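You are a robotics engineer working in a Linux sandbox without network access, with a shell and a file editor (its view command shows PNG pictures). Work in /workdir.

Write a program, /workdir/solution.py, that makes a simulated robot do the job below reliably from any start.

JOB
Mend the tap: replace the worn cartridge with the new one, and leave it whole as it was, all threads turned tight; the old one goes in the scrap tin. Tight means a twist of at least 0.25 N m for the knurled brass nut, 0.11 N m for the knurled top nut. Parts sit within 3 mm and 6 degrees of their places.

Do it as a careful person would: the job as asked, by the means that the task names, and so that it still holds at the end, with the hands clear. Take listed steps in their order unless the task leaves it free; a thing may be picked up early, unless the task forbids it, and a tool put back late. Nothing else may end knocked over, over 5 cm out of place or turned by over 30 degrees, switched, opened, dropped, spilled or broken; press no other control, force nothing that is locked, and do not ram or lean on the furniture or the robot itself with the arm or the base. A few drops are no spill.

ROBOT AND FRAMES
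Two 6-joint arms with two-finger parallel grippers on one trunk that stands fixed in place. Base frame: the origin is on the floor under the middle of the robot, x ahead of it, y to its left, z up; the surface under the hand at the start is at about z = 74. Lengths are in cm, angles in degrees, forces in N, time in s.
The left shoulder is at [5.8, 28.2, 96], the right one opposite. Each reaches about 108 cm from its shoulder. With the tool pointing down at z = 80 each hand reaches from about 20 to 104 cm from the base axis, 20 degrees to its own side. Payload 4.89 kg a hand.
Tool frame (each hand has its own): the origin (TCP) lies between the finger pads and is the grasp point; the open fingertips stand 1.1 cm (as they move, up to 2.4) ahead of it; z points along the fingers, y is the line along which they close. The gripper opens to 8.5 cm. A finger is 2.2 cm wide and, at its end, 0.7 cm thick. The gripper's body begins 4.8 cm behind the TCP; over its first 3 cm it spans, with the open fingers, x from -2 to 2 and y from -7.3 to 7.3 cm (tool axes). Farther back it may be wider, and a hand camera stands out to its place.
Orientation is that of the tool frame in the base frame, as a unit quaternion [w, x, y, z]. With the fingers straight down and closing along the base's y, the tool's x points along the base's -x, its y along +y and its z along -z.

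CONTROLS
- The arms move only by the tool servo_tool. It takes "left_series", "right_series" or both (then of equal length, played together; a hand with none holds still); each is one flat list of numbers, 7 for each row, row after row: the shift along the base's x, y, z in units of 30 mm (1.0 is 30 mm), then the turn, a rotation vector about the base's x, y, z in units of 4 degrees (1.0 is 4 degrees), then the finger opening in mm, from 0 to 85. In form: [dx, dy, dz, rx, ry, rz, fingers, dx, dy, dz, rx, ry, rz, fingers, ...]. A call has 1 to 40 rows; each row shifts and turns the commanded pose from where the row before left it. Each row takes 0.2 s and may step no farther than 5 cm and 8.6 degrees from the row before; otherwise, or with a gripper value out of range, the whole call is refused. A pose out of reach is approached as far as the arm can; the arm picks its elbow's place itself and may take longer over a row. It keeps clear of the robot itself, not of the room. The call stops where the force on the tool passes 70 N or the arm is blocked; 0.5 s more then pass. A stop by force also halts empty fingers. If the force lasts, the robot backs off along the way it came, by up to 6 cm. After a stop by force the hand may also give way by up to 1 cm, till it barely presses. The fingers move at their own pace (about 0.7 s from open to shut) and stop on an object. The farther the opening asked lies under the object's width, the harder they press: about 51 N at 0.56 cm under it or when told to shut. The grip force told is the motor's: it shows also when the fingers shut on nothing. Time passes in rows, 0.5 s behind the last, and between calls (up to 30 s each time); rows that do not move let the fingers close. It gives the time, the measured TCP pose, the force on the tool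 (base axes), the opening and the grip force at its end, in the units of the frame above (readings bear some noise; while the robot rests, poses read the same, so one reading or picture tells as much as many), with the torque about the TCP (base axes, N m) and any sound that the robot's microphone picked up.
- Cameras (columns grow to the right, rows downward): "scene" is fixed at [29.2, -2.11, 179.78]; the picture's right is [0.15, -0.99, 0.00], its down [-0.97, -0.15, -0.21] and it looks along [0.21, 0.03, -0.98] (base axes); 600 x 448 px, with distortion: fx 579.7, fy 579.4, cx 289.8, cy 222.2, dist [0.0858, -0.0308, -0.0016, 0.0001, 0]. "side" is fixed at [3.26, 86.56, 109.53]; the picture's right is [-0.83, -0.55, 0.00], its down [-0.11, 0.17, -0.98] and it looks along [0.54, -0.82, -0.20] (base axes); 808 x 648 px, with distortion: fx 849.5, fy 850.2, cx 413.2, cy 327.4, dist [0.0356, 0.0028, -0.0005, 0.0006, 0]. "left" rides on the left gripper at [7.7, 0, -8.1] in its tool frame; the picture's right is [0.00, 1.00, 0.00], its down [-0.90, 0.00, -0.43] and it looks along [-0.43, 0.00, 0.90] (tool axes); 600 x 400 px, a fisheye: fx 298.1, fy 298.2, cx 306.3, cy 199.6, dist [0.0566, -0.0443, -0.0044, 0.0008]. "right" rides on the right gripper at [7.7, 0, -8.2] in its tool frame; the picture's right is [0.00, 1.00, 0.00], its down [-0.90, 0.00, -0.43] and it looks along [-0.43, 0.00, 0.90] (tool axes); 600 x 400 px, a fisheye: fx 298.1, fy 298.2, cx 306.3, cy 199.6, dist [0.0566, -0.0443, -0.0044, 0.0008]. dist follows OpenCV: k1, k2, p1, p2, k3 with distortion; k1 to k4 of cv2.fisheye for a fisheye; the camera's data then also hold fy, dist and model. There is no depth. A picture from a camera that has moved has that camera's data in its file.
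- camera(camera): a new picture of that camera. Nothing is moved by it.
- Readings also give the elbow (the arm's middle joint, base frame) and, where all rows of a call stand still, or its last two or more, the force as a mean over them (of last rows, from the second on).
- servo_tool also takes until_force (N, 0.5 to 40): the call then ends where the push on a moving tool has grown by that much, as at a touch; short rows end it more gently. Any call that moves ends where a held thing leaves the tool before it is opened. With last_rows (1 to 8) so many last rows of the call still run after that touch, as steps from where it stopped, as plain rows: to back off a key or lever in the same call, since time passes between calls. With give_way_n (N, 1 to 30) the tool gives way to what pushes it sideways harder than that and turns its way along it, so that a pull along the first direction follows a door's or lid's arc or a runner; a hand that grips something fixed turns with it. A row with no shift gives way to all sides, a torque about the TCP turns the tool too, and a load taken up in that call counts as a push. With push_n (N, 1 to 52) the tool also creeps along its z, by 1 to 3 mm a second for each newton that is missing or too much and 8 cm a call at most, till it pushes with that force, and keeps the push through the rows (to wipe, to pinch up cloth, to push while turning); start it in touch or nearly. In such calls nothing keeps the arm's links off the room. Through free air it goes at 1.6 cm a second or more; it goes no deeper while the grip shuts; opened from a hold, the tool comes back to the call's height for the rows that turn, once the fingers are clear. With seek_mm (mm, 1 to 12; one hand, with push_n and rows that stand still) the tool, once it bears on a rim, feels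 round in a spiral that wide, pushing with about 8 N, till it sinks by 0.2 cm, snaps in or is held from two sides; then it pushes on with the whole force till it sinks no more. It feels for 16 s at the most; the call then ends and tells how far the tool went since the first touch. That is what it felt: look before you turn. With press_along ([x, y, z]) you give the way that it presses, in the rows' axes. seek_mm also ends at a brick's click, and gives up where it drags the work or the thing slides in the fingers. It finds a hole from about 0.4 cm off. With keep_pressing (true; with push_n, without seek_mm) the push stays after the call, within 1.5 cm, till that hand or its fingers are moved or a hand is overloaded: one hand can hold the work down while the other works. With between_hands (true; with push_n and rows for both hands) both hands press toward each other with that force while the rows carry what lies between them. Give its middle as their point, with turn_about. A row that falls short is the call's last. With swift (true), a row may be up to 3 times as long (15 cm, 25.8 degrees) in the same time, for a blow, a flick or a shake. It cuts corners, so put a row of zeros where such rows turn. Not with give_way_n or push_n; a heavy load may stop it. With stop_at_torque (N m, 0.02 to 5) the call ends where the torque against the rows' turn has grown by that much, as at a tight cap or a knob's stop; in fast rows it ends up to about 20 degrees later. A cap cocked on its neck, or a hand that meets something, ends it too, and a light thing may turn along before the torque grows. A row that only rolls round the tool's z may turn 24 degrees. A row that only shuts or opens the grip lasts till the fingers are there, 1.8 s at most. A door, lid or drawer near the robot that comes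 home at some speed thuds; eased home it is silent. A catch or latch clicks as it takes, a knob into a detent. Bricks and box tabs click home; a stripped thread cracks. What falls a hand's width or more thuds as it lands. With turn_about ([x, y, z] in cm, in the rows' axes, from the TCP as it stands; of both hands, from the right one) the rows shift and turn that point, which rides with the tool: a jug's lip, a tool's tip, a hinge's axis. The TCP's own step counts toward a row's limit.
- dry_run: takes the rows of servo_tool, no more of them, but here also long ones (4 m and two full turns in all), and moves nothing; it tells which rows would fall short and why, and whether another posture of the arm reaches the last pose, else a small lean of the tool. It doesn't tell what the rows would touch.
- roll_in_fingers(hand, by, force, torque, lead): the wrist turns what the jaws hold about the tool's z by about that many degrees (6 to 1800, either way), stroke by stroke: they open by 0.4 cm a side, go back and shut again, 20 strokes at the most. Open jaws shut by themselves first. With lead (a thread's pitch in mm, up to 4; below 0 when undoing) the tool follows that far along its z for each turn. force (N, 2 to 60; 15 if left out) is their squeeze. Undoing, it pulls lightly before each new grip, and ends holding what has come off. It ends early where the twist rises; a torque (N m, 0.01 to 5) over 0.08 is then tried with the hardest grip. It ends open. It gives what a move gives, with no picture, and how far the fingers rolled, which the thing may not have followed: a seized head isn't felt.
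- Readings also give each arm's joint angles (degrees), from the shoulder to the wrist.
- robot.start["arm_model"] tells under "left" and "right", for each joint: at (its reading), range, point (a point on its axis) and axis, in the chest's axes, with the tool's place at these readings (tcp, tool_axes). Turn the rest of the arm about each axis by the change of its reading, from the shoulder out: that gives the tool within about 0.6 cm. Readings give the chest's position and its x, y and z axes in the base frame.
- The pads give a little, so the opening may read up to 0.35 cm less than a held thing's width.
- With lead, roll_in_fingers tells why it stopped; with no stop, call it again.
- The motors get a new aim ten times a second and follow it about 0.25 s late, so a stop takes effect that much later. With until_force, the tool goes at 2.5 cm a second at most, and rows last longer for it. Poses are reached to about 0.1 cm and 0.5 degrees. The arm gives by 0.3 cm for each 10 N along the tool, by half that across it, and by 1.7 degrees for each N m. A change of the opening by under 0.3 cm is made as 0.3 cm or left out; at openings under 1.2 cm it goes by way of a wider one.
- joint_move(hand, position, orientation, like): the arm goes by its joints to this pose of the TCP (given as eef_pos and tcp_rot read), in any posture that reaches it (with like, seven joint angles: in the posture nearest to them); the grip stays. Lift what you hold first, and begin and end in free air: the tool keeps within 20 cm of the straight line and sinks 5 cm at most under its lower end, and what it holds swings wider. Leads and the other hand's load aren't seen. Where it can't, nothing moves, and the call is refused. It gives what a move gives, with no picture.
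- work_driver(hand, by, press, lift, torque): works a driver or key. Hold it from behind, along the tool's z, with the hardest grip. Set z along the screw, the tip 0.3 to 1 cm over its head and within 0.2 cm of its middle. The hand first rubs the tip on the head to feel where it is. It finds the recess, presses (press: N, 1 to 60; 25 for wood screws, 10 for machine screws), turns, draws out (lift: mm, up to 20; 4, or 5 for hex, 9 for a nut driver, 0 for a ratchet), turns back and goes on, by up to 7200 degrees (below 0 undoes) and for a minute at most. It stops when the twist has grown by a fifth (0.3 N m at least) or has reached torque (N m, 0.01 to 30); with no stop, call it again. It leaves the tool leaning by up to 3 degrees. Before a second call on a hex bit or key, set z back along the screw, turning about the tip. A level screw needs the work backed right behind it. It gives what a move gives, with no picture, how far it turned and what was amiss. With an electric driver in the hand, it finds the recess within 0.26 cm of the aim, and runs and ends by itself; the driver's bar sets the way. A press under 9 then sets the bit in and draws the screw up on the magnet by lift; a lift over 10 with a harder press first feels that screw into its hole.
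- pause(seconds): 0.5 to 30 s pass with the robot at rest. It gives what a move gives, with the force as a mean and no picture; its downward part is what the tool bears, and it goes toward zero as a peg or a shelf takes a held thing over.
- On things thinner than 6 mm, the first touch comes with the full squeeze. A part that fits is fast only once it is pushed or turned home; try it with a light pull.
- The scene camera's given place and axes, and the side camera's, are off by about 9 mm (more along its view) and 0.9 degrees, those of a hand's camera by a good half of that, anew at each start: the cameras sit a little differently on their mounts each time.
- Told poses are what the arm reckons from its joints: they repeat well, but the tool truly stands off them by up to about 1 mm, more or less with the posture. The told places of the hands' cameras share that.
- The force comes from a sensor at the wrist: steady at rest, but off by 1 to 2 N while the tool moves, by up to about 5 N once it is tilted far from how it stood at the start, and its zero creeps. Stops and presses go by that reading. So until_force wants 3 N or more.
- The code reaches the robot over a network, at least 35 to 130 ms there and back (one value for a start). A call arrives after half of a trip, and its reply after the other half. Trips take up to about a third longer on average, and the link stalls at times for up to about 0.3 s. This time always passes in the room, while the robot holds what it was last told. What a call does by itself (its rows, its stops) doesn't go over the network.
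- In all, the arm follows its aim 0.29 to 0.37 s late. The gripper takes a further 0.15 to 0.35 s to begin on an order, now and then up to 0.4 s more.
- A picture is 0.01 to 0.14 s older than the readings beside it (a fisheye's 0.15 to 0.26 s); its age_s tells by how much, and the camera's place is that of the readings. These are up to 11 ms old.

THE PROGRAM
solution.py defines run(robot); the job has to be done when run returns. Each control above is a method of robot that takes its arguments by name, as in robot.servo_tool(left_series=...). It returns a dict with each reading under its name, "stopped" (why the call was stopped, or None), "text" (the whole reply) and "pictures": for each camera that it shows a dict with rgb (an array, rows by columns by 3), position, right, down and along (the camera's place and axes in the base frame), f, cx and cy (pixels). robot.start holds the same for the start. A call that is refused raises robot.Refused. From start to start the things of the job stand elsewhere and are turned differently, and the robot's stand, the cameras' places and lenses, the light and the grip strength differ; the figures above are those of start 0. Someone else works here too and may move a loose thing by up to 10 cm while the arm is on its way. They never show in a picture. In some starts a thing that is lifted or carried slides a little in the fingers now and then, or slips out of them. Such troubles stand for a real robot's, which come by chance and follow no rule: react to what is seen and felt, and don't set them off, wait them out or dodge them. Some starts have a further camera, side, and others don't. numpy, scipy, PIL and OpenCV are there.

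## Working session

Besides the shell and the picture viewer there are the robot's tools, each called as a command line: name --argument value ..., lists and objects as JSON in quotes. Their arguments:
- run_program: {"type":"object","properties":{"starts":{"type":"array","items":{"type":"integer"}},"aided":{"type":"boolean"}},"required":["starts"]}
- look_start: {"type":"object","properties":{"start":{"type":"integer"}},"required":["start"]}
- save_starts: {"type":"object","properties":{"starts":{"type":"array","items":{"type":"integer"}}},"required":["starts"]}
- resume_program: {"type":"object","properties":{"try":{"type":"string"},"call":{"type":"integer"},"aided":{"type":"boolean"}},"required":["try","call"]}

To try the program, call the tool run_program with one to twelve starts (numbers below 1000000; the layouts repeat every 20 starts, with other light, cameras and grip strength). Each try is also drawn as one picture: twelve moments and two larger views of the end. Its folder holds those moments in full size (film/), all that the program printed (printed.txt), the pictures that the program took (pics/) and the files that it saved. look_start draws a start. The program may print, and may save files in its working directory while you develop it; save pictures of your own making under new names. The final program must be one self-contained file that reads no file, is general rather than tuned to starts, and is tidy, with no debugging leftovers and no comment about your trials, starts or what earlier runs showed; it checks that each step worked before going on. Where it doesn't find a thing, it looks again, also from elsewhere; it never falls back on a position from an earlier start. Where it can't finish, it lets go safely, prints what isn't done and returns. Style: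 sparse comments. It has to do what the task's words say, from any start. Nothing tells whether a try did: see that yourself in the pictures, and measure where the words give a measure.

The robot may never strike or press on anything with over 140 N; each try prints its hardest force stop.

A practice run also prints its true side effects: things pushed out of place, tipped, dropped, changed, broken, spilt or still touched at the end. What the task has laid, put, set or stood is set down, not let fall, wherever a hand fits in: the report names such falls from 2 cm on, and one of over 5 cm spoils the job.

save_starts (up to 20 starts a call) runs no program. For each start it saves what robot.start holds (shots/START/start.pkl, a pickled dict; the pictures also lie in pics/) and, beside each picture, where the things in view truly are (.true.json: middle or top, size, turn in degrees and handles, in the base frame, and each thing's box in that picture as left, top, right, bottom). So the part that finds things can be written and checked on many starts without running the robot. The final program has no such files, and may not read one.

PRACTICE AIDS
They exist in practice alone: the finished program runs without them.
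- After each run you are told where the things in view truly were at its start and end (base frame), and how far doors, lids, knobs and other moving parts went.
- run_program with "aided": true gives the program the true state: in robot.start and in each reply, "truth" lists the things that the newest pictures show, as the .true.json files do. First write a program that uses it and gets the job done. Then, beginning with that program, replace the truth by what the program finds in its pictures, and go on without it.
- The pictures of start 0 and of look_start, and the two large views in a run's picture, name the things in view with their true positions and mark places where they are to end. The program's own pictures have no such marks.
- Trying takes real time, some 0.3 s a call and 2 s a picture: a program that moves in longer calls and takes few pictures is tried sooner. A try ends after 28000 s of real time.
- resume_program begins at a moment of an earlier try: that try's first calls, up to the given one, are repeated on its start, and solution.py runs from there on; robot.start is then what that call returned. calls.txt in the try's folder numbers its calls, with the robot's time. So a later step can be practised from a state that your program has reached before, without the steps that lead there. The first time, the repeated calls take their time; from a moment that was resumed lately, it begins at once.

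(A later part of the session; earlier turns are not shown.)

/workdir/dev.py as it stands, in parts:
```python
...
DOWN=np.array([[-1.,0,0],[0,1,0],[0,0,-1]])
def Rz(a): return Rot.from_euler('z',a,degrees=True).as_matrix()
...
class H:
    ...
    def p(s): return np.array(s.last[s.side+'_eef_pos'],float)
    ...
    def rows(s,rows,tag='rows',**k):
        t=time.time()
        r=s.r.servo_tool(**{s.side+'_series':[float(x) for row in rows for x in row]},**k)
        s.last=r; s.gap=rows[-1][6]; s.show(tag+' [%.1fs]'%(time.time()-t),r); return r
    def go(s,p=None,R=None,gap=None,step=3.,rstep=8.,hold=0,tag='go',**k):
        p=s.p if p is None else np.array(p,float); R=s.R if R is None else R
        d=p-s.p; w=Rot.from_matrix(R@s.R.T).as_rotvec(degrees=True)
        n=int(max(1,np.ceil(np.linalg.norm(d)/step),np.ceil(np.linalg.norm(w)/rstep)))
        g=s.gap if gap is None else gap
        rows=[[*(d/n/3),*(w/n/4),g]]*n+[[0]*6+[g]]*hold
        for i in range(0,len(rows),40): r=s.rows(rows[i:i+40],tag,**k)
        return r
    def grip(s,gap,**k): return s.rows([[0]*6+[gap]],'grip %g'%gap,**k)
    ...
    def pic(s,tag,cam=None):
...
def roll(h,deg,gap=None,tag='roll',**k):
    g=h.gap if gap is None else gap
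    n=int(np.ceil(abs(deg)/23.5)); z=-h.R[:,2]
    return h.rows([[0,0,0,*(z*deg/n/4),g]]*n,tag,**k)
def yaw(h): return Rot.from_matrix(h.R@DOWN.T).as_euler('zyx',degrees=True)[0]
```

```bash
cd /workdir; cat runs/009_start0/printed.txt | cut -c1-170 | grep -v "^pic\|stopped in row .* commanded\|^go\|^grip 56\|zyx \[ *1.*gap 5.6"
```

```text
roll [3.7s] t 454.4 p [58.05, 2.95, 85.1] zyx [ 0.11  0.11 -0.  ] F [1.9, -1.0, 6.2] T [0.19, 0.1, 0.04] gap 4.8 49.2 stop None pics []
       {'name': 'new cartridge', 'centre': [57.9, 3.0, 83.2], 'size': [3.5, 3.8, 9.3], 'yaw': -89.0, 'tilt': 1, 'foot_top_z': [78.5, 87.9]}
       {'name': 'red pressure ring', 'centre': [58.0, 3.1, 83.3], 'size': [3.3, 3.3, 1.0], 'yaw': -90.0, 'tilt': 1, 'foot_top_z': [82.8, 83.9]}
       {'name': 'chrome handle', 'centre': [47.7, 22.0, 74.9], 'size': [4.0, 10.5, 1.8], 'yaw': -90.0, 'tilt': 0, 'foot_top_z': [74.0, 75.8]}
       {'name': 'knurled brass nut', 'centre': [58.0, 3.0, 83.4], 'size': [4.7, 4.7, 2.1], 'yaw': 151.0, 'tilt': 0, 'foot_top_z': [82.4, 84.5]}
       {'name': 'chrome dome', 'centre': [65.1, -18.0, 75.5], 'size': [5.4, 5.4, 3.0], 'yaw': -90.0, 'tilt': 0, 'foot_top_z': [74.0, 77.1]}
       {'name': 'knurled top nut', 'centre': [64.0, -8.0, 74.8], 'size': [2.5, 2.5, 1.5], 'yaw': -150.0, 'tilt': 0, 'foot_top_z': [74.0, 75.5]}
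       {'name': 'worn cartridge', 'centre': [51.8, -14.5, 79.0], 'size': [3.5, 3.8, 9.3], 'yaw': -90.0, 'tilt': 0, 'foot_top_z': [74.4, 83.7]}
       {'name': 'scrap tin', 'centre': [52.0, -14.5, 75.4], 'size': [11.5, 11.5, 2.8], 'yaw': -90.0, 'tilt': 0, 'foot_top_z': [74.0, 76.8]}
grip 42 [2.2s] t 460.9 p [58.01, 2.92, 84.76] zyx [ 1.199e+02 -1.100e-01  2.000e-01] F [0.2, 0.1, 0.1] T [-0.01, 0.01, 0.0] gap 4.8 48.8 stop None pics []
roll [3.8s] t 463.2 p [57.97, 2.96, 84.71] zyx [-0.34 -0.11 -0.23] F [0.8, 2.6, -0.2] T [-0.4, -0.03, 0.04] gap 4.8 48.4 stop None pics []
       {'name': 'knurled brass nut', 'centre': [58.0, 3.0, 83.4], 'size': [4.7, 4.7, 2.1], 'yaw': 30.0, 'tilt': 0, 'foot_top_z': [82.3, 84.4]}
grip 42 [2.2s] t 469.3 p [58.03, 2.92, 84.71] zyx [ 1.1974e+02 -1.0000e-01 -6.0000e-02] F [0.2, -3.1, 0.2] T [-0.01, 0.1, 0.01] gap 4.72 38.6 stop None pics []
roll [4.4s] t 471.2 p [57.97, 2.97, 84.65] zyx [ 0.23 -0.   -0.23] F [-3.3, -0.1, 0.4] T [-0.05, 0.2, 0.04] gap 4.72 39.0 stop None pics []
       {'name': 'knurled brass nut', 'centre': [58.0, 3.0, 83.3], 'size': [4.7, 4.7, 2.1], 'yaw': -89.0, 'tilt': 0, 'foot_top_z': [82.3, 84.4]}
grip 42 [3.0s] t 477.5 p [57.97, 3.01, 84.65] zyx [119.9    0.27  -0.24] F [0.4, -0.1, 0.1] T [0.02, 0.05, -0.01] gap 4.76 49.3 stop None pics []
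roll [4.4s] t 479.8 p [58.07, 2.96, 84.59] zyx [-0.46  0.11  0.12] F [4.2, -1.1, -0.2] T [0.35, 0.07, 0.02] gap 4.76 48.4 stop None pics []
       {'name': 'knurled brass nut', 'centre': [58.0, 3.0, 83.3], 'size': [4.7, 4.7, 2.1], 'yaw': 150.0, 'tilt': 0, 'foot_top_z': [82.2, 84.3]}
grip 42 [2.8s] t 486.7 p [58.03, 2.9, 84.54] zyx [119.49   0.27  -0.24] F [0.2, 0.2, -0.1] T [-0.03, 0.04, -0.01] gap 4.8 49.8 stop None pics []
roll [4.6s] t 489.0 p [57.96, 2.96, 84.49] zyx [-0.35  0.46  0.35] F [-2.6, -1.1, -0.3] T [0.29, 0.03, 0.05] gap 4.8 48.5 stop None pics []
       {'name': 'knurled brass nut', 'centre': [58.0, 3.0, 83.2], 'size': [4.7, 4.7, 2.1], 'yaw': 30.0, 'tilt': 0, 'foot_top_z': [82.2, 84.3]}
grip 42 [2.3s] t 494.7 p [58.0, 2.97, 84.58] zyx [ 1.1974e+02 -8.0000e-02 -3.1000e-01] F [-1.0, -0.6, 2.4] T [-0.22, 0.41, -0.01] gap 4.72 39.0 stop None pics []
roll [5.2s] t 496.6 p [57.99, 2.97, 84.52] zyx [-0.   -0.11 -0.23] F [0.9, 0.4, -0.1] T [0.18, 0.0, 0.02] gap 4.72 39.2 stop None pics []
       {'name': 'knurled brass nut', 'centre': [58.0, 3.0, 83.2], 'size': [4.7, 4.7, 2.1], 'yaw': -90.0, 'tilt': 0, 'foot_top_z': [82.1, 84.2]}
grip 42 [3.0s] t 502.6 p [57.95, 3.03, 84.56] zyx [ 1.199e+02  6.000e-02 -1.000e-01] F [1.1, 0.6, -0.4] T [0.18, -0.29, -0.01] gap 4.8 48.9 stop None pics []
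roll [4.0s] t 504.5 p [58.08, 2.96, 84.5] zyx [-0.34 -0.23 -0.  ] F [4.6, -1.2, -0.5] T [-0.22, -0.11, 0.03] gap 4.8 48.8 stop None pics []
       {'name': 'knurled brass nut', 'centre': [58.0, 3.0, 83.1], 'size': [4.7, 4.7, 2.1], 'yaw': 150.0, 'tilt': 0, 'foot_top_z': [82.1, 84.2]}
grip 42 [3.1s] t 511.0 p [57.97, 2.99, 84.5] zyx [1.1959e+02 1.0000e-01 6.0000e-02] F [-0.2, 0.0, -0.3] T [0.2, -0.45, 0.0] gap 4.8 48.9 stop None pics []
step [1.9s] t 511.9 p [57.98, 3.0, 84.49] zyx [1.1573e+02 1.0000e-01 6.0000e-02] F [1.2, 0.6, -0.3] T [0.21, -0.4, 0.04] gap 4.8 48.8 stop None pics []
step [2.0s] t 512.8 p [57.98, 3.0, 84.49] zyx [1.116e+02 3.000e-02 1.600e-01] F [-0.9, -0.2, 0.1] T [0.05, -0.29, 0.03] gap 4.8 49.1 stop None pics []
step [1.8s] t 513.7 p [57.98, 3.0, 84.49] zyx [1.0782e+02 9.0000e-02 7.0000e-02] F [1.5, 1.0, -0.1] T [0.11, -0.22, 0.04] gap 4.8 49.5 stop None pics []
step [2.0s] t 514.6 p [57.99, 3.0, 84.48] zyx [1.0397e+02 2.0000e-02 1.6000e-01] F [0.9, 0.4, -0.4] T [0.14, -0.3, 0.04] gap 4.8 49.5 stop None pics []
step [2.1s] t 515.5 p [57.99, 3.0, 84.48] zyx [9.982e+01 1.000e-02 1.600e-01] F [-0.9, -0.3, 2.1] T [-0.18, 0.39, 0.06] gap 4.8 49.5 stop None pics []
step [1.9s] t 516.4 p [58.0, 3.0, 84.48] zyx [9.591e+01 9.000e-02 8.000e-02] F [1.6, 0.8, 0.1] T [0.06, -0.08, 0.05] gap 4.8 48.8 stop None pics []
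step [2.1s] t 517.3 p [58.0, 3.0, 84.48] zyx [91.94  0.    0.16] F [2.4, 0.5, 0.0] T [0.16, 0.06, 0.01] gap 4.8 49.2 stop None pics []
step [1.8s] t 518.2 p [58.0, 3.0, 84.48] zyx [87.89 -0.    0.16] F [2.2, 0.6, -0.3] T [0.07, 0.04, 0.07] gap 4.8 49.3 stop None pics []
step [1.7s] t 519.2 p [58.01, 3.0, 84.48] zyx [ 8.384e+01 -1.000e-02  1.600e-01] F [0.5, -0.3, 0.9] T [-0.03, 0.45, 0.04] gap 4.8 48.5 stop None pics []
step [2.0s] t 520.0 p [58.01, 3.0, 84.47] zyx [ 7.961e+01 -9.000e-02  7.000e-02] F [0.0, -0.1, 1.0] T [-0.09, 0.24, 0.02] gap 4.8 48.9 stop None pics []
step [2.0s] t 521.0 p [58.01, 3.0, 84.47] zyx [ 7.571e+01 -9.000e-02  7.000e-02] F [0.9, 0.0, -0.1] T [0.13, -0.09, 0.03] gap 4.8 49.0 stop None pics []
step [1.9s] t 521.9 p [58.02, 3.0, 84.47] zyx [ 7.17e+01 -3.00e-02  1.60e-01] F [1.6, 0.8, -0.6] T [0.0, 0.01, 0.03] gap 4.8 49.0 stop None pics []
step [2.0s] t 522.8 p [58.02, 2.99, 84.47] zyx [ 6.798e+01 -3.000e-02  1.600e-01] F [-0.2, -0.2, 1.0] T [-0.09, 0.14, 0.04] gap 4.8 49.0 stop None pics []
step [2.1s] t 523.7 p [58.02, 2.99, 84.47] zyx [ 6.376e+01 -1.000e-01  6.000e-02] F [0.8, 0.0, 0.0] T [-0.04, 0.22, 0.02] gap 4.8 49.0 stop None pics []
step [2.1s] t 524.6 p [58.03, 2.99, 84.47] zyx [ 5.99e+01 -4.00e-02  1.60e-01] F [1.4, 0.8, -0.4] T [-0.02, 0.08, 0.03] gap 4.8 49.4 stop None pics []
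step [2.3s] t 525.5 p [58.03, 2.99, 84.46] zyx [ 5.554e+01 -1.000e-01  5.000e-02] F [0.2, 0.3, -0.1] T [-0.04, -0.17, 0.03] gap 4.8 48.5 stop None pics []
step [2.6s] t 526.5 p [58.03, 2.99, 84.46] zyx [ 5.195e+01 -1.000e-01  5.000e-02] F [1.4, -0.6, -0.4] T [0.0, 0.14, -0.05] gap 4.8 49.4 stop None pics []
step [2.6s] t 527.4 p [58.04, 2.98, 84.46] zyx [47.8  -0.1   0.05] F [0.6, 1.1, -0.4] T [-0.4, -0.34, 0.02] gap 4.8 48.7 stop None pics []
step [2.6s] t 528.3 p [58.04, 2.98, 84.45] zyx [ 4.379e+01 -1.100e-01  4.000e-02] F [0.8, -0.9, 0.0] T [0.27, 0.29, -0.01] gap 4.8 49.1 stop None pics []
step [2.5s] t 529.2 p [58.04, 2.98, 84.45] zyx [39.88 -0.15 -0.07] F [0.7, 0.9, -0.3] T [0.25, 0.22, 0.04] gap 4.8 49.0 stop None pics []
step [2.6s] t 530.2 p [58.04, 2.98, 84.44] zyx [35.89 -0.14 -0.07] F [0.8, -1.2, 0.4] T [0.19, 0.21, -0.04] gap 4.8 48.9 stop None pics []
step [2.2s] t 531.1 p [58.03, 2.97, 84.42] zyx [32.05 -0.14 -0.08] F [0.3, -0.3, 0.1] T [-0.34, -0.12, -0.02] gap 4.8 49.4 stop None pics []
step [2.6s] t 532.0 p [58.03, 2.97, 84.41] zyx [27.77 -0.11  0.03] F [0.2, 1.5, -0.2] T [-0.14, -0.1, 0.04] gap 4.8 49.0 stop None pics []
step [2.7s] t 532.9 p [58.03, 2.97, 84.41] zyx [23.9  -0.14 -0.09] F [0.4, 1.8, -0.3] T [-0.42, -0.13, 0.05] gap 4.8 48.5 stop None pics []
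step [2.2s] t 533.8 p [58.04, 2.96, 84.4] zyx [19.81 -0.13 -0.09] F [0.1, 0.6, -0.7] T [0.32, 0.06, 0.04] gap 4.8 48.7 stop None pics []
step [4.0s] t 535.5 p [58.04, 2.96, 84.41] zyx [15.74 -0.11  0.02] F [0.7, 1.2, -0.7] T [-0.13, -0.13, 0.06] gap 4.76 49.1 stop None pics []
step [1.9s] t 536.4 p [58.04, 2.96, 84.41] zyx [ 1.182e+01 -1.100e-01  1.000e-02] F [0.8, 1.3, -0.1] T [0.02, -0.07, 0.04] gap 4.76 48.6 stop None pics []
step [1.9s] t 537.3 p [58.04, 2.95, 84.42] zyx [ 7.91 -0.11  0.01] F [1.0, 1.5, -0.5] T [0.01, -0.07, 0.06] gap 4.76 48.8 stop None pics []
step [1.9s] t 538.2 p [58.04, 2.95, 84.42] zyx [ 3.78 -0.11  0.  ] F [-0.4, -0.9, -0.1] T [0.48, -0.03, 0.07] gap 4.76 48.7 stop None pics []
step [2.0s] t 539.1 p [58.04, 2.95, 84.41] zyx [ 0.   -0.11 -0.  ] F [1.4, 0.3, -0.1] T [-0.05, 0.0, 0.06] gap 4.76 48.8 stop None pics []
       {'name': 'new cartridge', 'centre': [57.9, 3.0, 83.2], 'size': [3.5, 3.8, 9.3], 'yaw': -89.0, 'tilt': 1, 'foot_top_z': [78.5, 87.8]}
       {'name': 'red pressure ring', 'centre': [58.0, 3.1, 83.3], 'size': [3.3, 3.3, 1.0], 'yaw': -90.0, 'tilt': 0, 'foot_top_z': [82.8, 83.8]}
       {'name': 'knurled brass nut', 'centre': [58.0, 3.0, 83.1], 'size': [4.7, 4.7, 2.1], 'yaw': 29.0, 'tilt': 0, 'foot_top_z': [82.0, 84.1]}
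grip 42 [3.0s] t 545.8 p [57.96, 3.01, 84.48] zyx [1.199e+02 2.600e-01 2.000e-02] F [-4.3, -1.2, 1.8] T [-0.08, 0.26, -0.02] gap 4.72 38.3 stop None pics []
step [2.8s] t 546.7 p [57.97, 3.01, 84.48] zyx [115.99   0.19   0.12] F [-4.7, -1.0, -0.4] T [0.29, -0.49, 0.02] gap 4.72 37.9 stop None pics []
step [2.8s] t 547.6 p [57.97, 3.02, 84.47] zyx [1.1202e+02 3.5000e-01 1.0000e-01] F [-1.1, -0.5, -0.3] T [0.26, -0.51, 0.02] gap 4.72 38.1 stop None pics []
step [2.4s] t 548.5 p [57.97, 3.02, 84.47] zyx [107.98   0.19   0.13] F [-0.9, -0.2, 1.5] T [-0.27, 0.48, 0.05] gap 4.72 38.4 stop None pics []
step [2.3s] t 549.4 p [57.98, 3.02, 84.47] zyx [103.97   0.18   0.14] F [-1.6, -0.5, 1.2] T [-0.09, -0.02, 0.05] gap 4.72 38.2 stop None pics []
step [2.8s] t 550.3 p [57.98, 3.02, 84.47] zyx [99.82  0.19  0.31] F [-1.8, -0.4, 1.0] T [-0.03, -0.26, 0.06] gap 4.72 38.4 stop None pics []
step [2.0s] t 551.2 p [57.99, 3.02, 84.46] zyx [9.568e+01 9.000e-02 2.400e-01] F [-1.2, -0.3, 0.4] T [0.0, -0.28, 0.02] gap 4.72 37.8 stop None pics []
step [2.1s] t 552.2 p [57.99, 3.02, 84.46] zyx [9.162e+01 8.000e-02 2.400e-01] F [1.3, 0.6, -0.2] T [-0.09, 0.34, 0.07] gap 4.72 38.0 stop None pics []
step [2.0s] t 553.1 p [58.0, 3.02, 84.46] zyx [8.773e+01 8.000e-02 2.400e-01] F [-0.5, 0.0, -0.3] T [0.0, -0.3, 0.0] gap 4.72 38.4 stop None pics []
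step [2.0s] t 554.0 p [58.0, 3.02, 84.46] zyx [83.68  0.14  0.33] F [-0.9, -0.3, 1.0] T [-0.07, -0.18, 0.02] gap 4.72 38.2 stop None pics []
step [2.0s] t 554.9 p [58.01, 3.01, 84.46] zyx [7.986e+01 6.000e-02 2.500e-01] F [0.1, 0.0, 1.3] T [-0.15, 0.4, 0.05] gap 4.72 38.6 stop None pics []
step [2.0s] t 555.8 p [58.01, 3.01, 84.45] zyx [7.587e+01 5.000e-02 2.500e-01] F [-0.1, -0.5, -0.2] T [0.06, -0.22, 0.0] gap 4.72 38.2 stop None pics []
step [2.0s] t 556.8 p [58.01, 3.01, 84.45] zyx [ 7.186e+01 -5.000e-02  3.200e-01] F [-0.4, -0.2, 0.2] T [-0.03, -0.22, 0.03] gap 4.72 38.4 stop None pics []
step [2.0s] t 557.7 p [58.03, 3.03, 84.43] zyx [ 6.798e+01 -6.000e-02  3.200e-01] F [1.5, 0.2, -0.2] T [0.09, -0.07, 0.04] gap 4.72 38.2 stop None pics []
step [2.3s] t 558.7 p [58.03, 3.03, 84.43] zyx [63.76 -0.07  0.32] F [1.3, 0.4, -0.3] T [0.06, -0.13, 0.05] gap 4.72 38.2 stop None pics []
step [2.4s] t 559.6 p [58.04, 3.03, 84.43] zyx [59.75 -0.08  0.31] F [1.3, 0.4, -0.3] T [0.03, -0.2, 0.06] gap 4.72 38.0 stop None pics []
step [2.2s] t 560.5 p [58.04, 3.02, 84.43] zyx [55.95 -0.09  0.31] F [-1.0, 0.5, 0.2] T [-0.24, -0.46, 0.05] gap 4.72 38.8 stop None pics []
step [3.3s] t 561.4 p [58.04, 3.02, 84.42] zyx [51.59 -0.16  0.2 ] F [-0.6, 0.4, -0.2] T [-0.43, -0.45, 0.05] gap 4.72 37.5 stop None pics []
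step [3.1s] t 562.3 p [58.05, 3.02, 84.42] zyx [47.9  -0.16  0.2 ] F [-1.0, 0.3, 0.6] T [-0.42, -0.35, 0.02] gap 4.72 38.6 stop None pics []
step [3.0s] t 563.2 p [58.05, 3.01, 84.42] zyx [43.69 -0.17  0.19] F [-0.6, -0.3, -0.2] T [-0.41, -0.39, 0.05] gap 4.72 38.0 stop None pics []
step [3.0s] t 564.1 p [58.05, 3.01, 84.41] zyx [39.88 -0.18  0.19] F [-0.9, 0.6, 0.9] T [-0.25, -0.07, 0.07] gap 4.72 38.1 stop None pics []
step [3.0s] t 565.0 p [58.06, 3.01, 84.41] zyx [35.75 -0.18  0.18] F [-0.6, 1.3, -0.4] T [0.01, -0.12, 0.03] gap 4.72 38.2 stop None pics []
step [3.0s] t 565.9 p [58.06, 3.0, 84.4] zyx [31.8  -0.33  0.09] F [0.7, -1.3, -0.4] T [-0.26, -0.11, -0.06] gap 4.72 38.7 stop None pics []
step [3.8s] t 566.8 p [58.06, 3.0, 84.4] zyx [27.88 -0.33  0.08] F [-0.2, -2.7, 0.3] T [-0.5, -0.29, 0.02] gap 4.72 38.3 stop None pics []
step [3.2s] t 567.7 p [58.06, 3.0, 84.39] zyx [23.77 -0.27 -0.18] F [0.8, -4.7, 0.7] T [0.07, 0.11, -0.06] gap 4.72 38.7 stop None pics []
step [3.2s] t 568.6 p [58.07, 3.0, 84.39] zyx [19.7  -0.25 -0.07] F [1.2, -4.7, 0.5] T [-0.37, 0.02, -0.05] gap 4.72 38.1 stop None pics []
step [3.1s] t 569.5 p [58.07, 2.99, 84.39] zyx [15.87 -0.26 -0.2 ] F [0.2, -4.5, 0.0] T [0.5, 0.16, 0.06] gap 4.72 38.6 stop None pics []
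step [3.1s] t 570.5 p [58.07, 2.99, 84.39] zyx [11.93 -0.35 -0.08] F [-0.1, -5.9, 1.6] T [0.2, 0.21, -0.03] gap 4.72 38.3 stop None pics []
step [3.2s] t 571.4 p [58.07, 2.98, 84.38] zyx [ 7.91 -0.36 -0.2 ] F [0.4, -4.5, 1.0] T [-0.3, 0.08, 0.0] gap 4.72 38.1 stop None pics []
step [3.3s] t 572.3 p [58.07, 2.98, 84.38] zyx [ 4.01 -0.36 -0.33] F [1.5, -3.3, -0.3] T [-0.27, 0.12, 0.13] gap 4.72 38.3 stop None pics []
step [2.9s] t 573.2 p [58.06, 2.94, 84.39] zyx [ 0.23 -0.46 -0.23] F [1.2, -3.0, -0.3] T [-0.6, 0.04, 0.22] gap 4.72 38.4 stop None pics []
       {'name': 'new cartridge', 'centre': [57.9, 3.0, 83.1], 'size': [3.5, 3.8, 9.3], 'yaw': -89.0, 'tilt': 0, 'foot_top_z': [78.5, 87.8]}
       {'name': 'red pressure ring', 'centre': [58.0, 3.1, 83.3], 'size': [3.3, 3.3, 1.0], 'yaw': -93.0, 'tilt': 0, 'foot_top_z': [82.8, 83.8]}
       {'name': 'knurled brass nut', 'centre': [58.0, 3.0, 83.0], 'size': [4.7, 4.7, 2.1], 'yaw': -90.0, 'tilt': 0, 'foot_top_z': [82.0, 84.1]}
grip 42 [4.8s] t 580.4 p [57.98, 2.95, 84.41] zyx [ 1.1959e+02 -2.6000e-01 -2.0000e-02] F [-1.3, -0.1, 1.1] T [-0.14, 0.23, -0.08] gap 4.8 49.2 stop None pics []
step [2.4s] t 581.3 p [57.98, 2.95, 84.41] zyx [ 1.164e+02 -1.600e-01  4.000e-02] F [-0.2, 0.5, 0.0] T [-0.08, -0.01, 0.21] gap 4.76 48.8 stop None pics []
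step [2.5s] t 582.2 p [57.98, 2.95, 84.41] zyx [112.43  -0.19  -0.13] F [-0.1, 0.2, -0.2] T [0.09, -0.34, 0.37] gap 4.72 46.9 stop None pics []
step [2.5s] t 583.1 p [57.98, 2.96, 84.41] zyx [108.96  -0.19  -0.13] F [0.5, 0.3, 0.7] T [-0.11, 0.23, 0.56] gap 4.72 47.1 stop None pics []
       {'name': 'new cartridge', 'centre': [57.9, 3.0, 83.1], 'size': [3.5, 3.8, 9.3], 'yaw': -90.0, 'tilt': 0, 'foot_top_z': [78.5, 87.8]}
       {'name': 'knurled brass nut', 'centre': [58.0, 3.0, 83.0], 'size': [4.7, 4.7, 2.1], 'yaw': -94.0, 'tilt': 0, 'foot_top_z': [82.0, 84.1]}
grip 60 [2.9s] t 584.5 p [57.98, 2.96, 84.4] zyx [107.82  -0.19  -0.14] F [0.5, 0.1, 0.0] T [-0.01, 0.06, 0.0] gap 6.04 0.0 stop None pics []
roll [1.5s] t 587.6 p [58.08, 2.98, 91.95] zyx [-0.23 -0.11 -0.  ] F [0.1, -0.1, -0.6] T [0.02, 0.02, 0.0] gap 6.04 0.0 stop None pics []
```

```bash
cd /workdir && cat dev.py > solution.py; cat >> solution.py <<'E'
def run(robot):
    h=H(robot,'right',gap=60)
    h.go([65.1,-18,92],DOWN,gap=70); h.go([65.1,-18,76.6],hold=2); h.grip(48)
    h.go([65.1,-18,93]); h.go([58,3,93],DOWN); h.go([58,3,87.5],DOWN,hold=2); h.pic('i0')
    h.go([58,3,83],until_force=4,step=.2); h.pic('i1')
    for i in range(8):
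        r=h.rows([[0,0,-.05,0,0,0,48]]+[[0]*6+[48]]*2)
        if r['right_ft_force'][2]>30: break
    h.pic('i2'); h.grip(70); h.go([58,3,93],DOWN); h.pic('i3')
    h.go([51,22,93],DOWN,gap=55); h.go([51,22,76.5],hold=2); h.grip(35)
    h.go([51,22,93]); h.go([58,3,93],DOWN); h.go([58,3,90.8],DOWN,hold=2); h.pic('i4')
    h.go([58,3,86.5],until_force=4,step=.2); h.pic('i5'); h.grip(55); h.go([58,3,93],DOWN); h.pic('i6')
    h.go([64,-8,93],DOWN,gap=40); h.go([64,-8,76.5],hold=2); h.grip(22)
    h.go([64,-8,93]); h.go([58,3,93],DOWN); h.go([58,3,91],Rz(120)@DOWN,hold=2); h.pic('i7')
    h.go([58,3,88],until_force=4,step=.2); h.pic('i8')
    z=h.p[2]-.1
    h.go([58,3,z],hold=1)
    for i in range(14):
        r=roll(h,-120,stop_at_torque=0.08)
        h.pic('j%d'%i)
        if r['stopped']: break
        h.grip(34); roll(h,120-yaw(h)); z-=0.033
        h.go([58,3,z],Rz(120)@DOWN); h.grip(22)
    h.grip(34); roll(h,120-yaw(h)); h.go([58,3,z],Rz(120)@DOWN); h.grip(15)
    for k in range(20):
        r=h.rows([[0,0,0,0,0,-1,15]]*1+[[0]*6+[15]]*1,'step')
        h.pic('k')
        if 'crack' in r['text']: break
E
```

```text
(no output)
```

resume_program --try "009_start0" --call 434 --aided true

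```text
start 0: the program ran to its end; ended at 798 s after 171 calls; force stops 0; side effects: tap button is still touched; picture: runs/010_start0/film.png
truly, at the start (base frame, cm): new cartridge middle [46.3, 0.2, 78.6], turned 37.0 degrees; chrome handle middle [54.8, 3.0, 86.0], turned -90.0 degrees; chrome dome middle [58.0, 3.0, 83.3], turned -90.0 degrees; knurled top nut middle [58.0, 3.0, 87.7], turned -90.0 degrees; scrap tin top [52.0, -14.5, 74.4], turned -90.0 degrees; wall lamp plug middle [74.8, 36.2, 112.2], turned -90.0 degrees; leaflet middle [63.9, 31.2, 88.3], turned -100.0 degrees; wall lamp cord middle [74.5, 29.5, 134.3]; teal mailer left inner wall middle [55.6, -28.2, 74.1], turned to 0.0 degrees (shut 90.0, open 0.0); teal mailer left wall top middle [55.6, -31.4, 74.1], turned to 0.0 degrees (shut 90.0, open 0.0); teal mailer left outer wall middle [55.6, -34.7, 74.1], turned to -0.0 degrees (shut 90.0, open 0.0); teal mailer left front ear middle [47.1, -35.5, 74.1], turned to -0.0 degrees (shut 90.0, open 0.0); scrap tin middle [52.0, -14.5, 75.4], turned -90.0 degrees; teal mailer left back ear middle [64.1, -35.5, 74.1], turned to 0.0 degrees (shut 90.0, open 0.0); teal mailer middle [55.6, -47.0, 74.1], turned -90.0 degrees; teal mailer front wall middle [47.0, -47.0, 74.1], turned to 0.0 degrees (shut 90.0, open 0.0)
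truly, at the end (base frame, cm): new cartridge middle [57.9, 3.0, 83.1], turned -90.0 degrees; chrome handle middle [49.8, 22.7, 74.9], turned -74.0 degrees; knurled brass nut middle [58.0, 3.0, 83.0], turned -94.0 degrees; chrome dome middle [58.0, 3.0, 83.3], turned -91.0 degrees; knurled top nut middle [58.0, 3.0, 87.5], turned 14.0 degrees; worn cartridge middle [51.8, -14.5, 79.0], turned -90.0 degrees; scrap tin top [52.0, -14.5, 74.4], turned -90.0 degrees; wall lamp plug middle [74.8, 36.2, 112.2], turned -90.0 degrees; scrap tin middle [52.0, -14.5, 75.4], turned -90.0 degrees; leaflet middle [63.9, 31.2, 88.3], turned -100.0 degrees; wall lamp cord middle [74.5, 29.5, 134.3]; teal mailer left inner wall middle [55.6, -28.2, 74.1], turned to 0.0 degrees (shut 90.0, open 0.0); teal mailer left wall top middle [55.6, -31.4, 74.1], turned to 0.0 degrees (shut 90.0, open 0.0); teal mailer left outer wall middle [55.6, -34.7, 74.1], turned to -0.0 degrees (shut 90.0, open 0.0); teal mailer left back ear middle [64.1, -35.5, 74.1], turned to 0.0 degrees (shut 90.0, open 0.0); teal mailer left front ear middle [47.1, -35.5, 74.1], turned to -0.0 degrees (shut 90.0, open 0.0)
truly, parts that move: teal mailer left inner wall turns from 90 (shut) to 0 (open) degrees: 0 at the start, 0 to 0 on the way, 0 at the end; teal mailer left wall top turns from 90 (shut) to 0 (open) degrees: 0 at the start, 0 to 0 on the way, 0 at the end; teal mailer left outer wall turns from 90 (shut) to 0 (open) degrees: -0 at the start, -0 to -0 on the way, -0 at the end; teal mailer left front ear turns from 90 (shut) to 0 (open) degrees: -0 at the start, -0 to -0 on the way, -0 at the end; teal mailer left back ear turns from 90 (shut) to 0 (open) degrees: 0 at the start, 0 to 0 on the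 way, 0 at the end; teal mailer front wall turns from 90 (shut) to 0 (open) degrees: 0 at the start, 0 to 0 on the way, 0 at the end; teal mailer left lid wing turns from 90 (shut) to 0 (open) degrees: 0 at the start, 0 to 0 on the way, 0 at the end
ic k [1.0s] 
       {'name': 'knurled top nut', 'centre': [58.0, 3.0, 87.5], 'size': [2.5, 2.5, 1.5], 'yaw': 46.0, 'tilt': 0, 'foot_top_z': [86.7, 88.2]}
step [2.5s] t 788.9 p [57.99, 2.96, 89.01] zyx [68.08  0.    0.41] F [0.3, 0.1, 0.0] T [-0.01, -0.01, 0.03] gap 2.48 43.5 stop None pics []
pic k [1.1s] 
       {'name': 'knurled top nut', 'centre': [58.0, 3.0, 87.5], 'size': [2.5, 2.5, 1.5], 'yaw': 43.0, 'tilt': 0, 'foot_top_z': [86.7, 88.2]}
step [2.2s] t 790.2 p [57.99, 2.96, 89.01] zyx [63.91 -0.07  0.32] F [0.4, 0.1, -0.1] T [-0.02, 0.0, 0.02] gap 2.48 43.9 stop None pics []
pic k [1.1s] 
       {'name': 'knurled top nut', 'centre': [58.0, 3.0, 87.5], 'size': [2.5, 2.5, 1.5], 'yaw': 38.0, 'tilt': 0, 'foot_top_z': [86.7, 88.2]}
step [1.6s] t 791.4 p [58.0, 2.96, 89.01] zyx [60.   -0.13  0.47] F [0.5, 0.2, -0.6] T [-0.02, 0.01, 0.01] gap 2.48 43.5 stop None pics []
pic k [1.0s] 
       {'name': 'knurled top nut', 'centre': [58.0, 3.0, 87.5], 'size': [2.5, 2.5, 1.5], 'yaw': 34.0, 'tilt': 0, 'foot_top_z': [86.7, 88.2]}
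step [1.7s] t 792.6 p [58.0, 2.96, 89.01] zyx [55.95 -0.2   0.36] F [0.7, 0.0, -0.1] T [-0.02, 0.05, 0.0] gap 2.48 43.2 stop None pics []
pic k [1.1s] 
       {'name': 'knurled top nut', 'centre': [58.0, 3.0, 87.5], 'size': [2.5, 2.5, 1.5], 'yaw': 30.0, 'tilt': 0, 'foot_top_z': [86.7, 88.2]}
step [2.3s] t 793.9 p [58.0, 2.96, 89.01] zyx [51.95 -0.21  0.36] F [0.4, 0.0, 0.0] T [0.0, 0.01, 0.01] gap 2.48 44.2 stop None pics []
pic k [1.0s] 
       {'name': 'knurled top nut', 'centre': [58.0, 3.0, 87.5], 'size': [2.5, 2.5, 1.5], 'yaw': 27.0, 'tilt': 0, 'foot_top_z': [86.7, 88.2]}
step [2.1s] t 795.1 p [58.0, 2.96, 89.01] zyx [47.9  -0.22  0.35] F [0.8, 0.0, 0.2] T [0.02, 0.07, 0.0] gap 2.48 44.2 stop None pics []
pic k [1.0s] 
       {'name': 'knurled top nut', 'centre': [58.0, 3.0, 87.5], 'size': [2.5, 2.5, 1.5], 'yaw': 22.0, 'tilt': 0, 'foot_top_z': [86.7, 88.2]}
step [2.3s] t 796.4 p [58.0, 2.96, 89.0] zyx [43.79 -0.23  0.34] F [0.3, 0.0, -0.1] T [0.01, 0.01, -0.01] gap 2.48 43.8 stop None pics []
pic k [1.0s] 
       {'name': 'knurled top nut', 'centre': [58.0, 3.0, 87.5], 'size': [2.5, 2.5, 1.5], 'yaw': 18.0, 'tilt': 0, 'foot_top_z': [86.7, 88.2]}
step [1.9s] t 797.6 p [58.0, 2.96, 89.0] zyx [39.99 -0.24  0.33] F [0.2, 0.3, -0.1] T [-0.05, -0.02, -0.03] gap 2.48 43.5 stop None pics []
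pic k [1.1s] 
       {'name': 'knurled top nut', 'centre': [58.0, 3.0, 87.5], 'size': [2.5, 2.5, 1.5], 'yaw': 14.0, 'tilt': 0, 'foot_top_z': [86.7, 88.2]}
```

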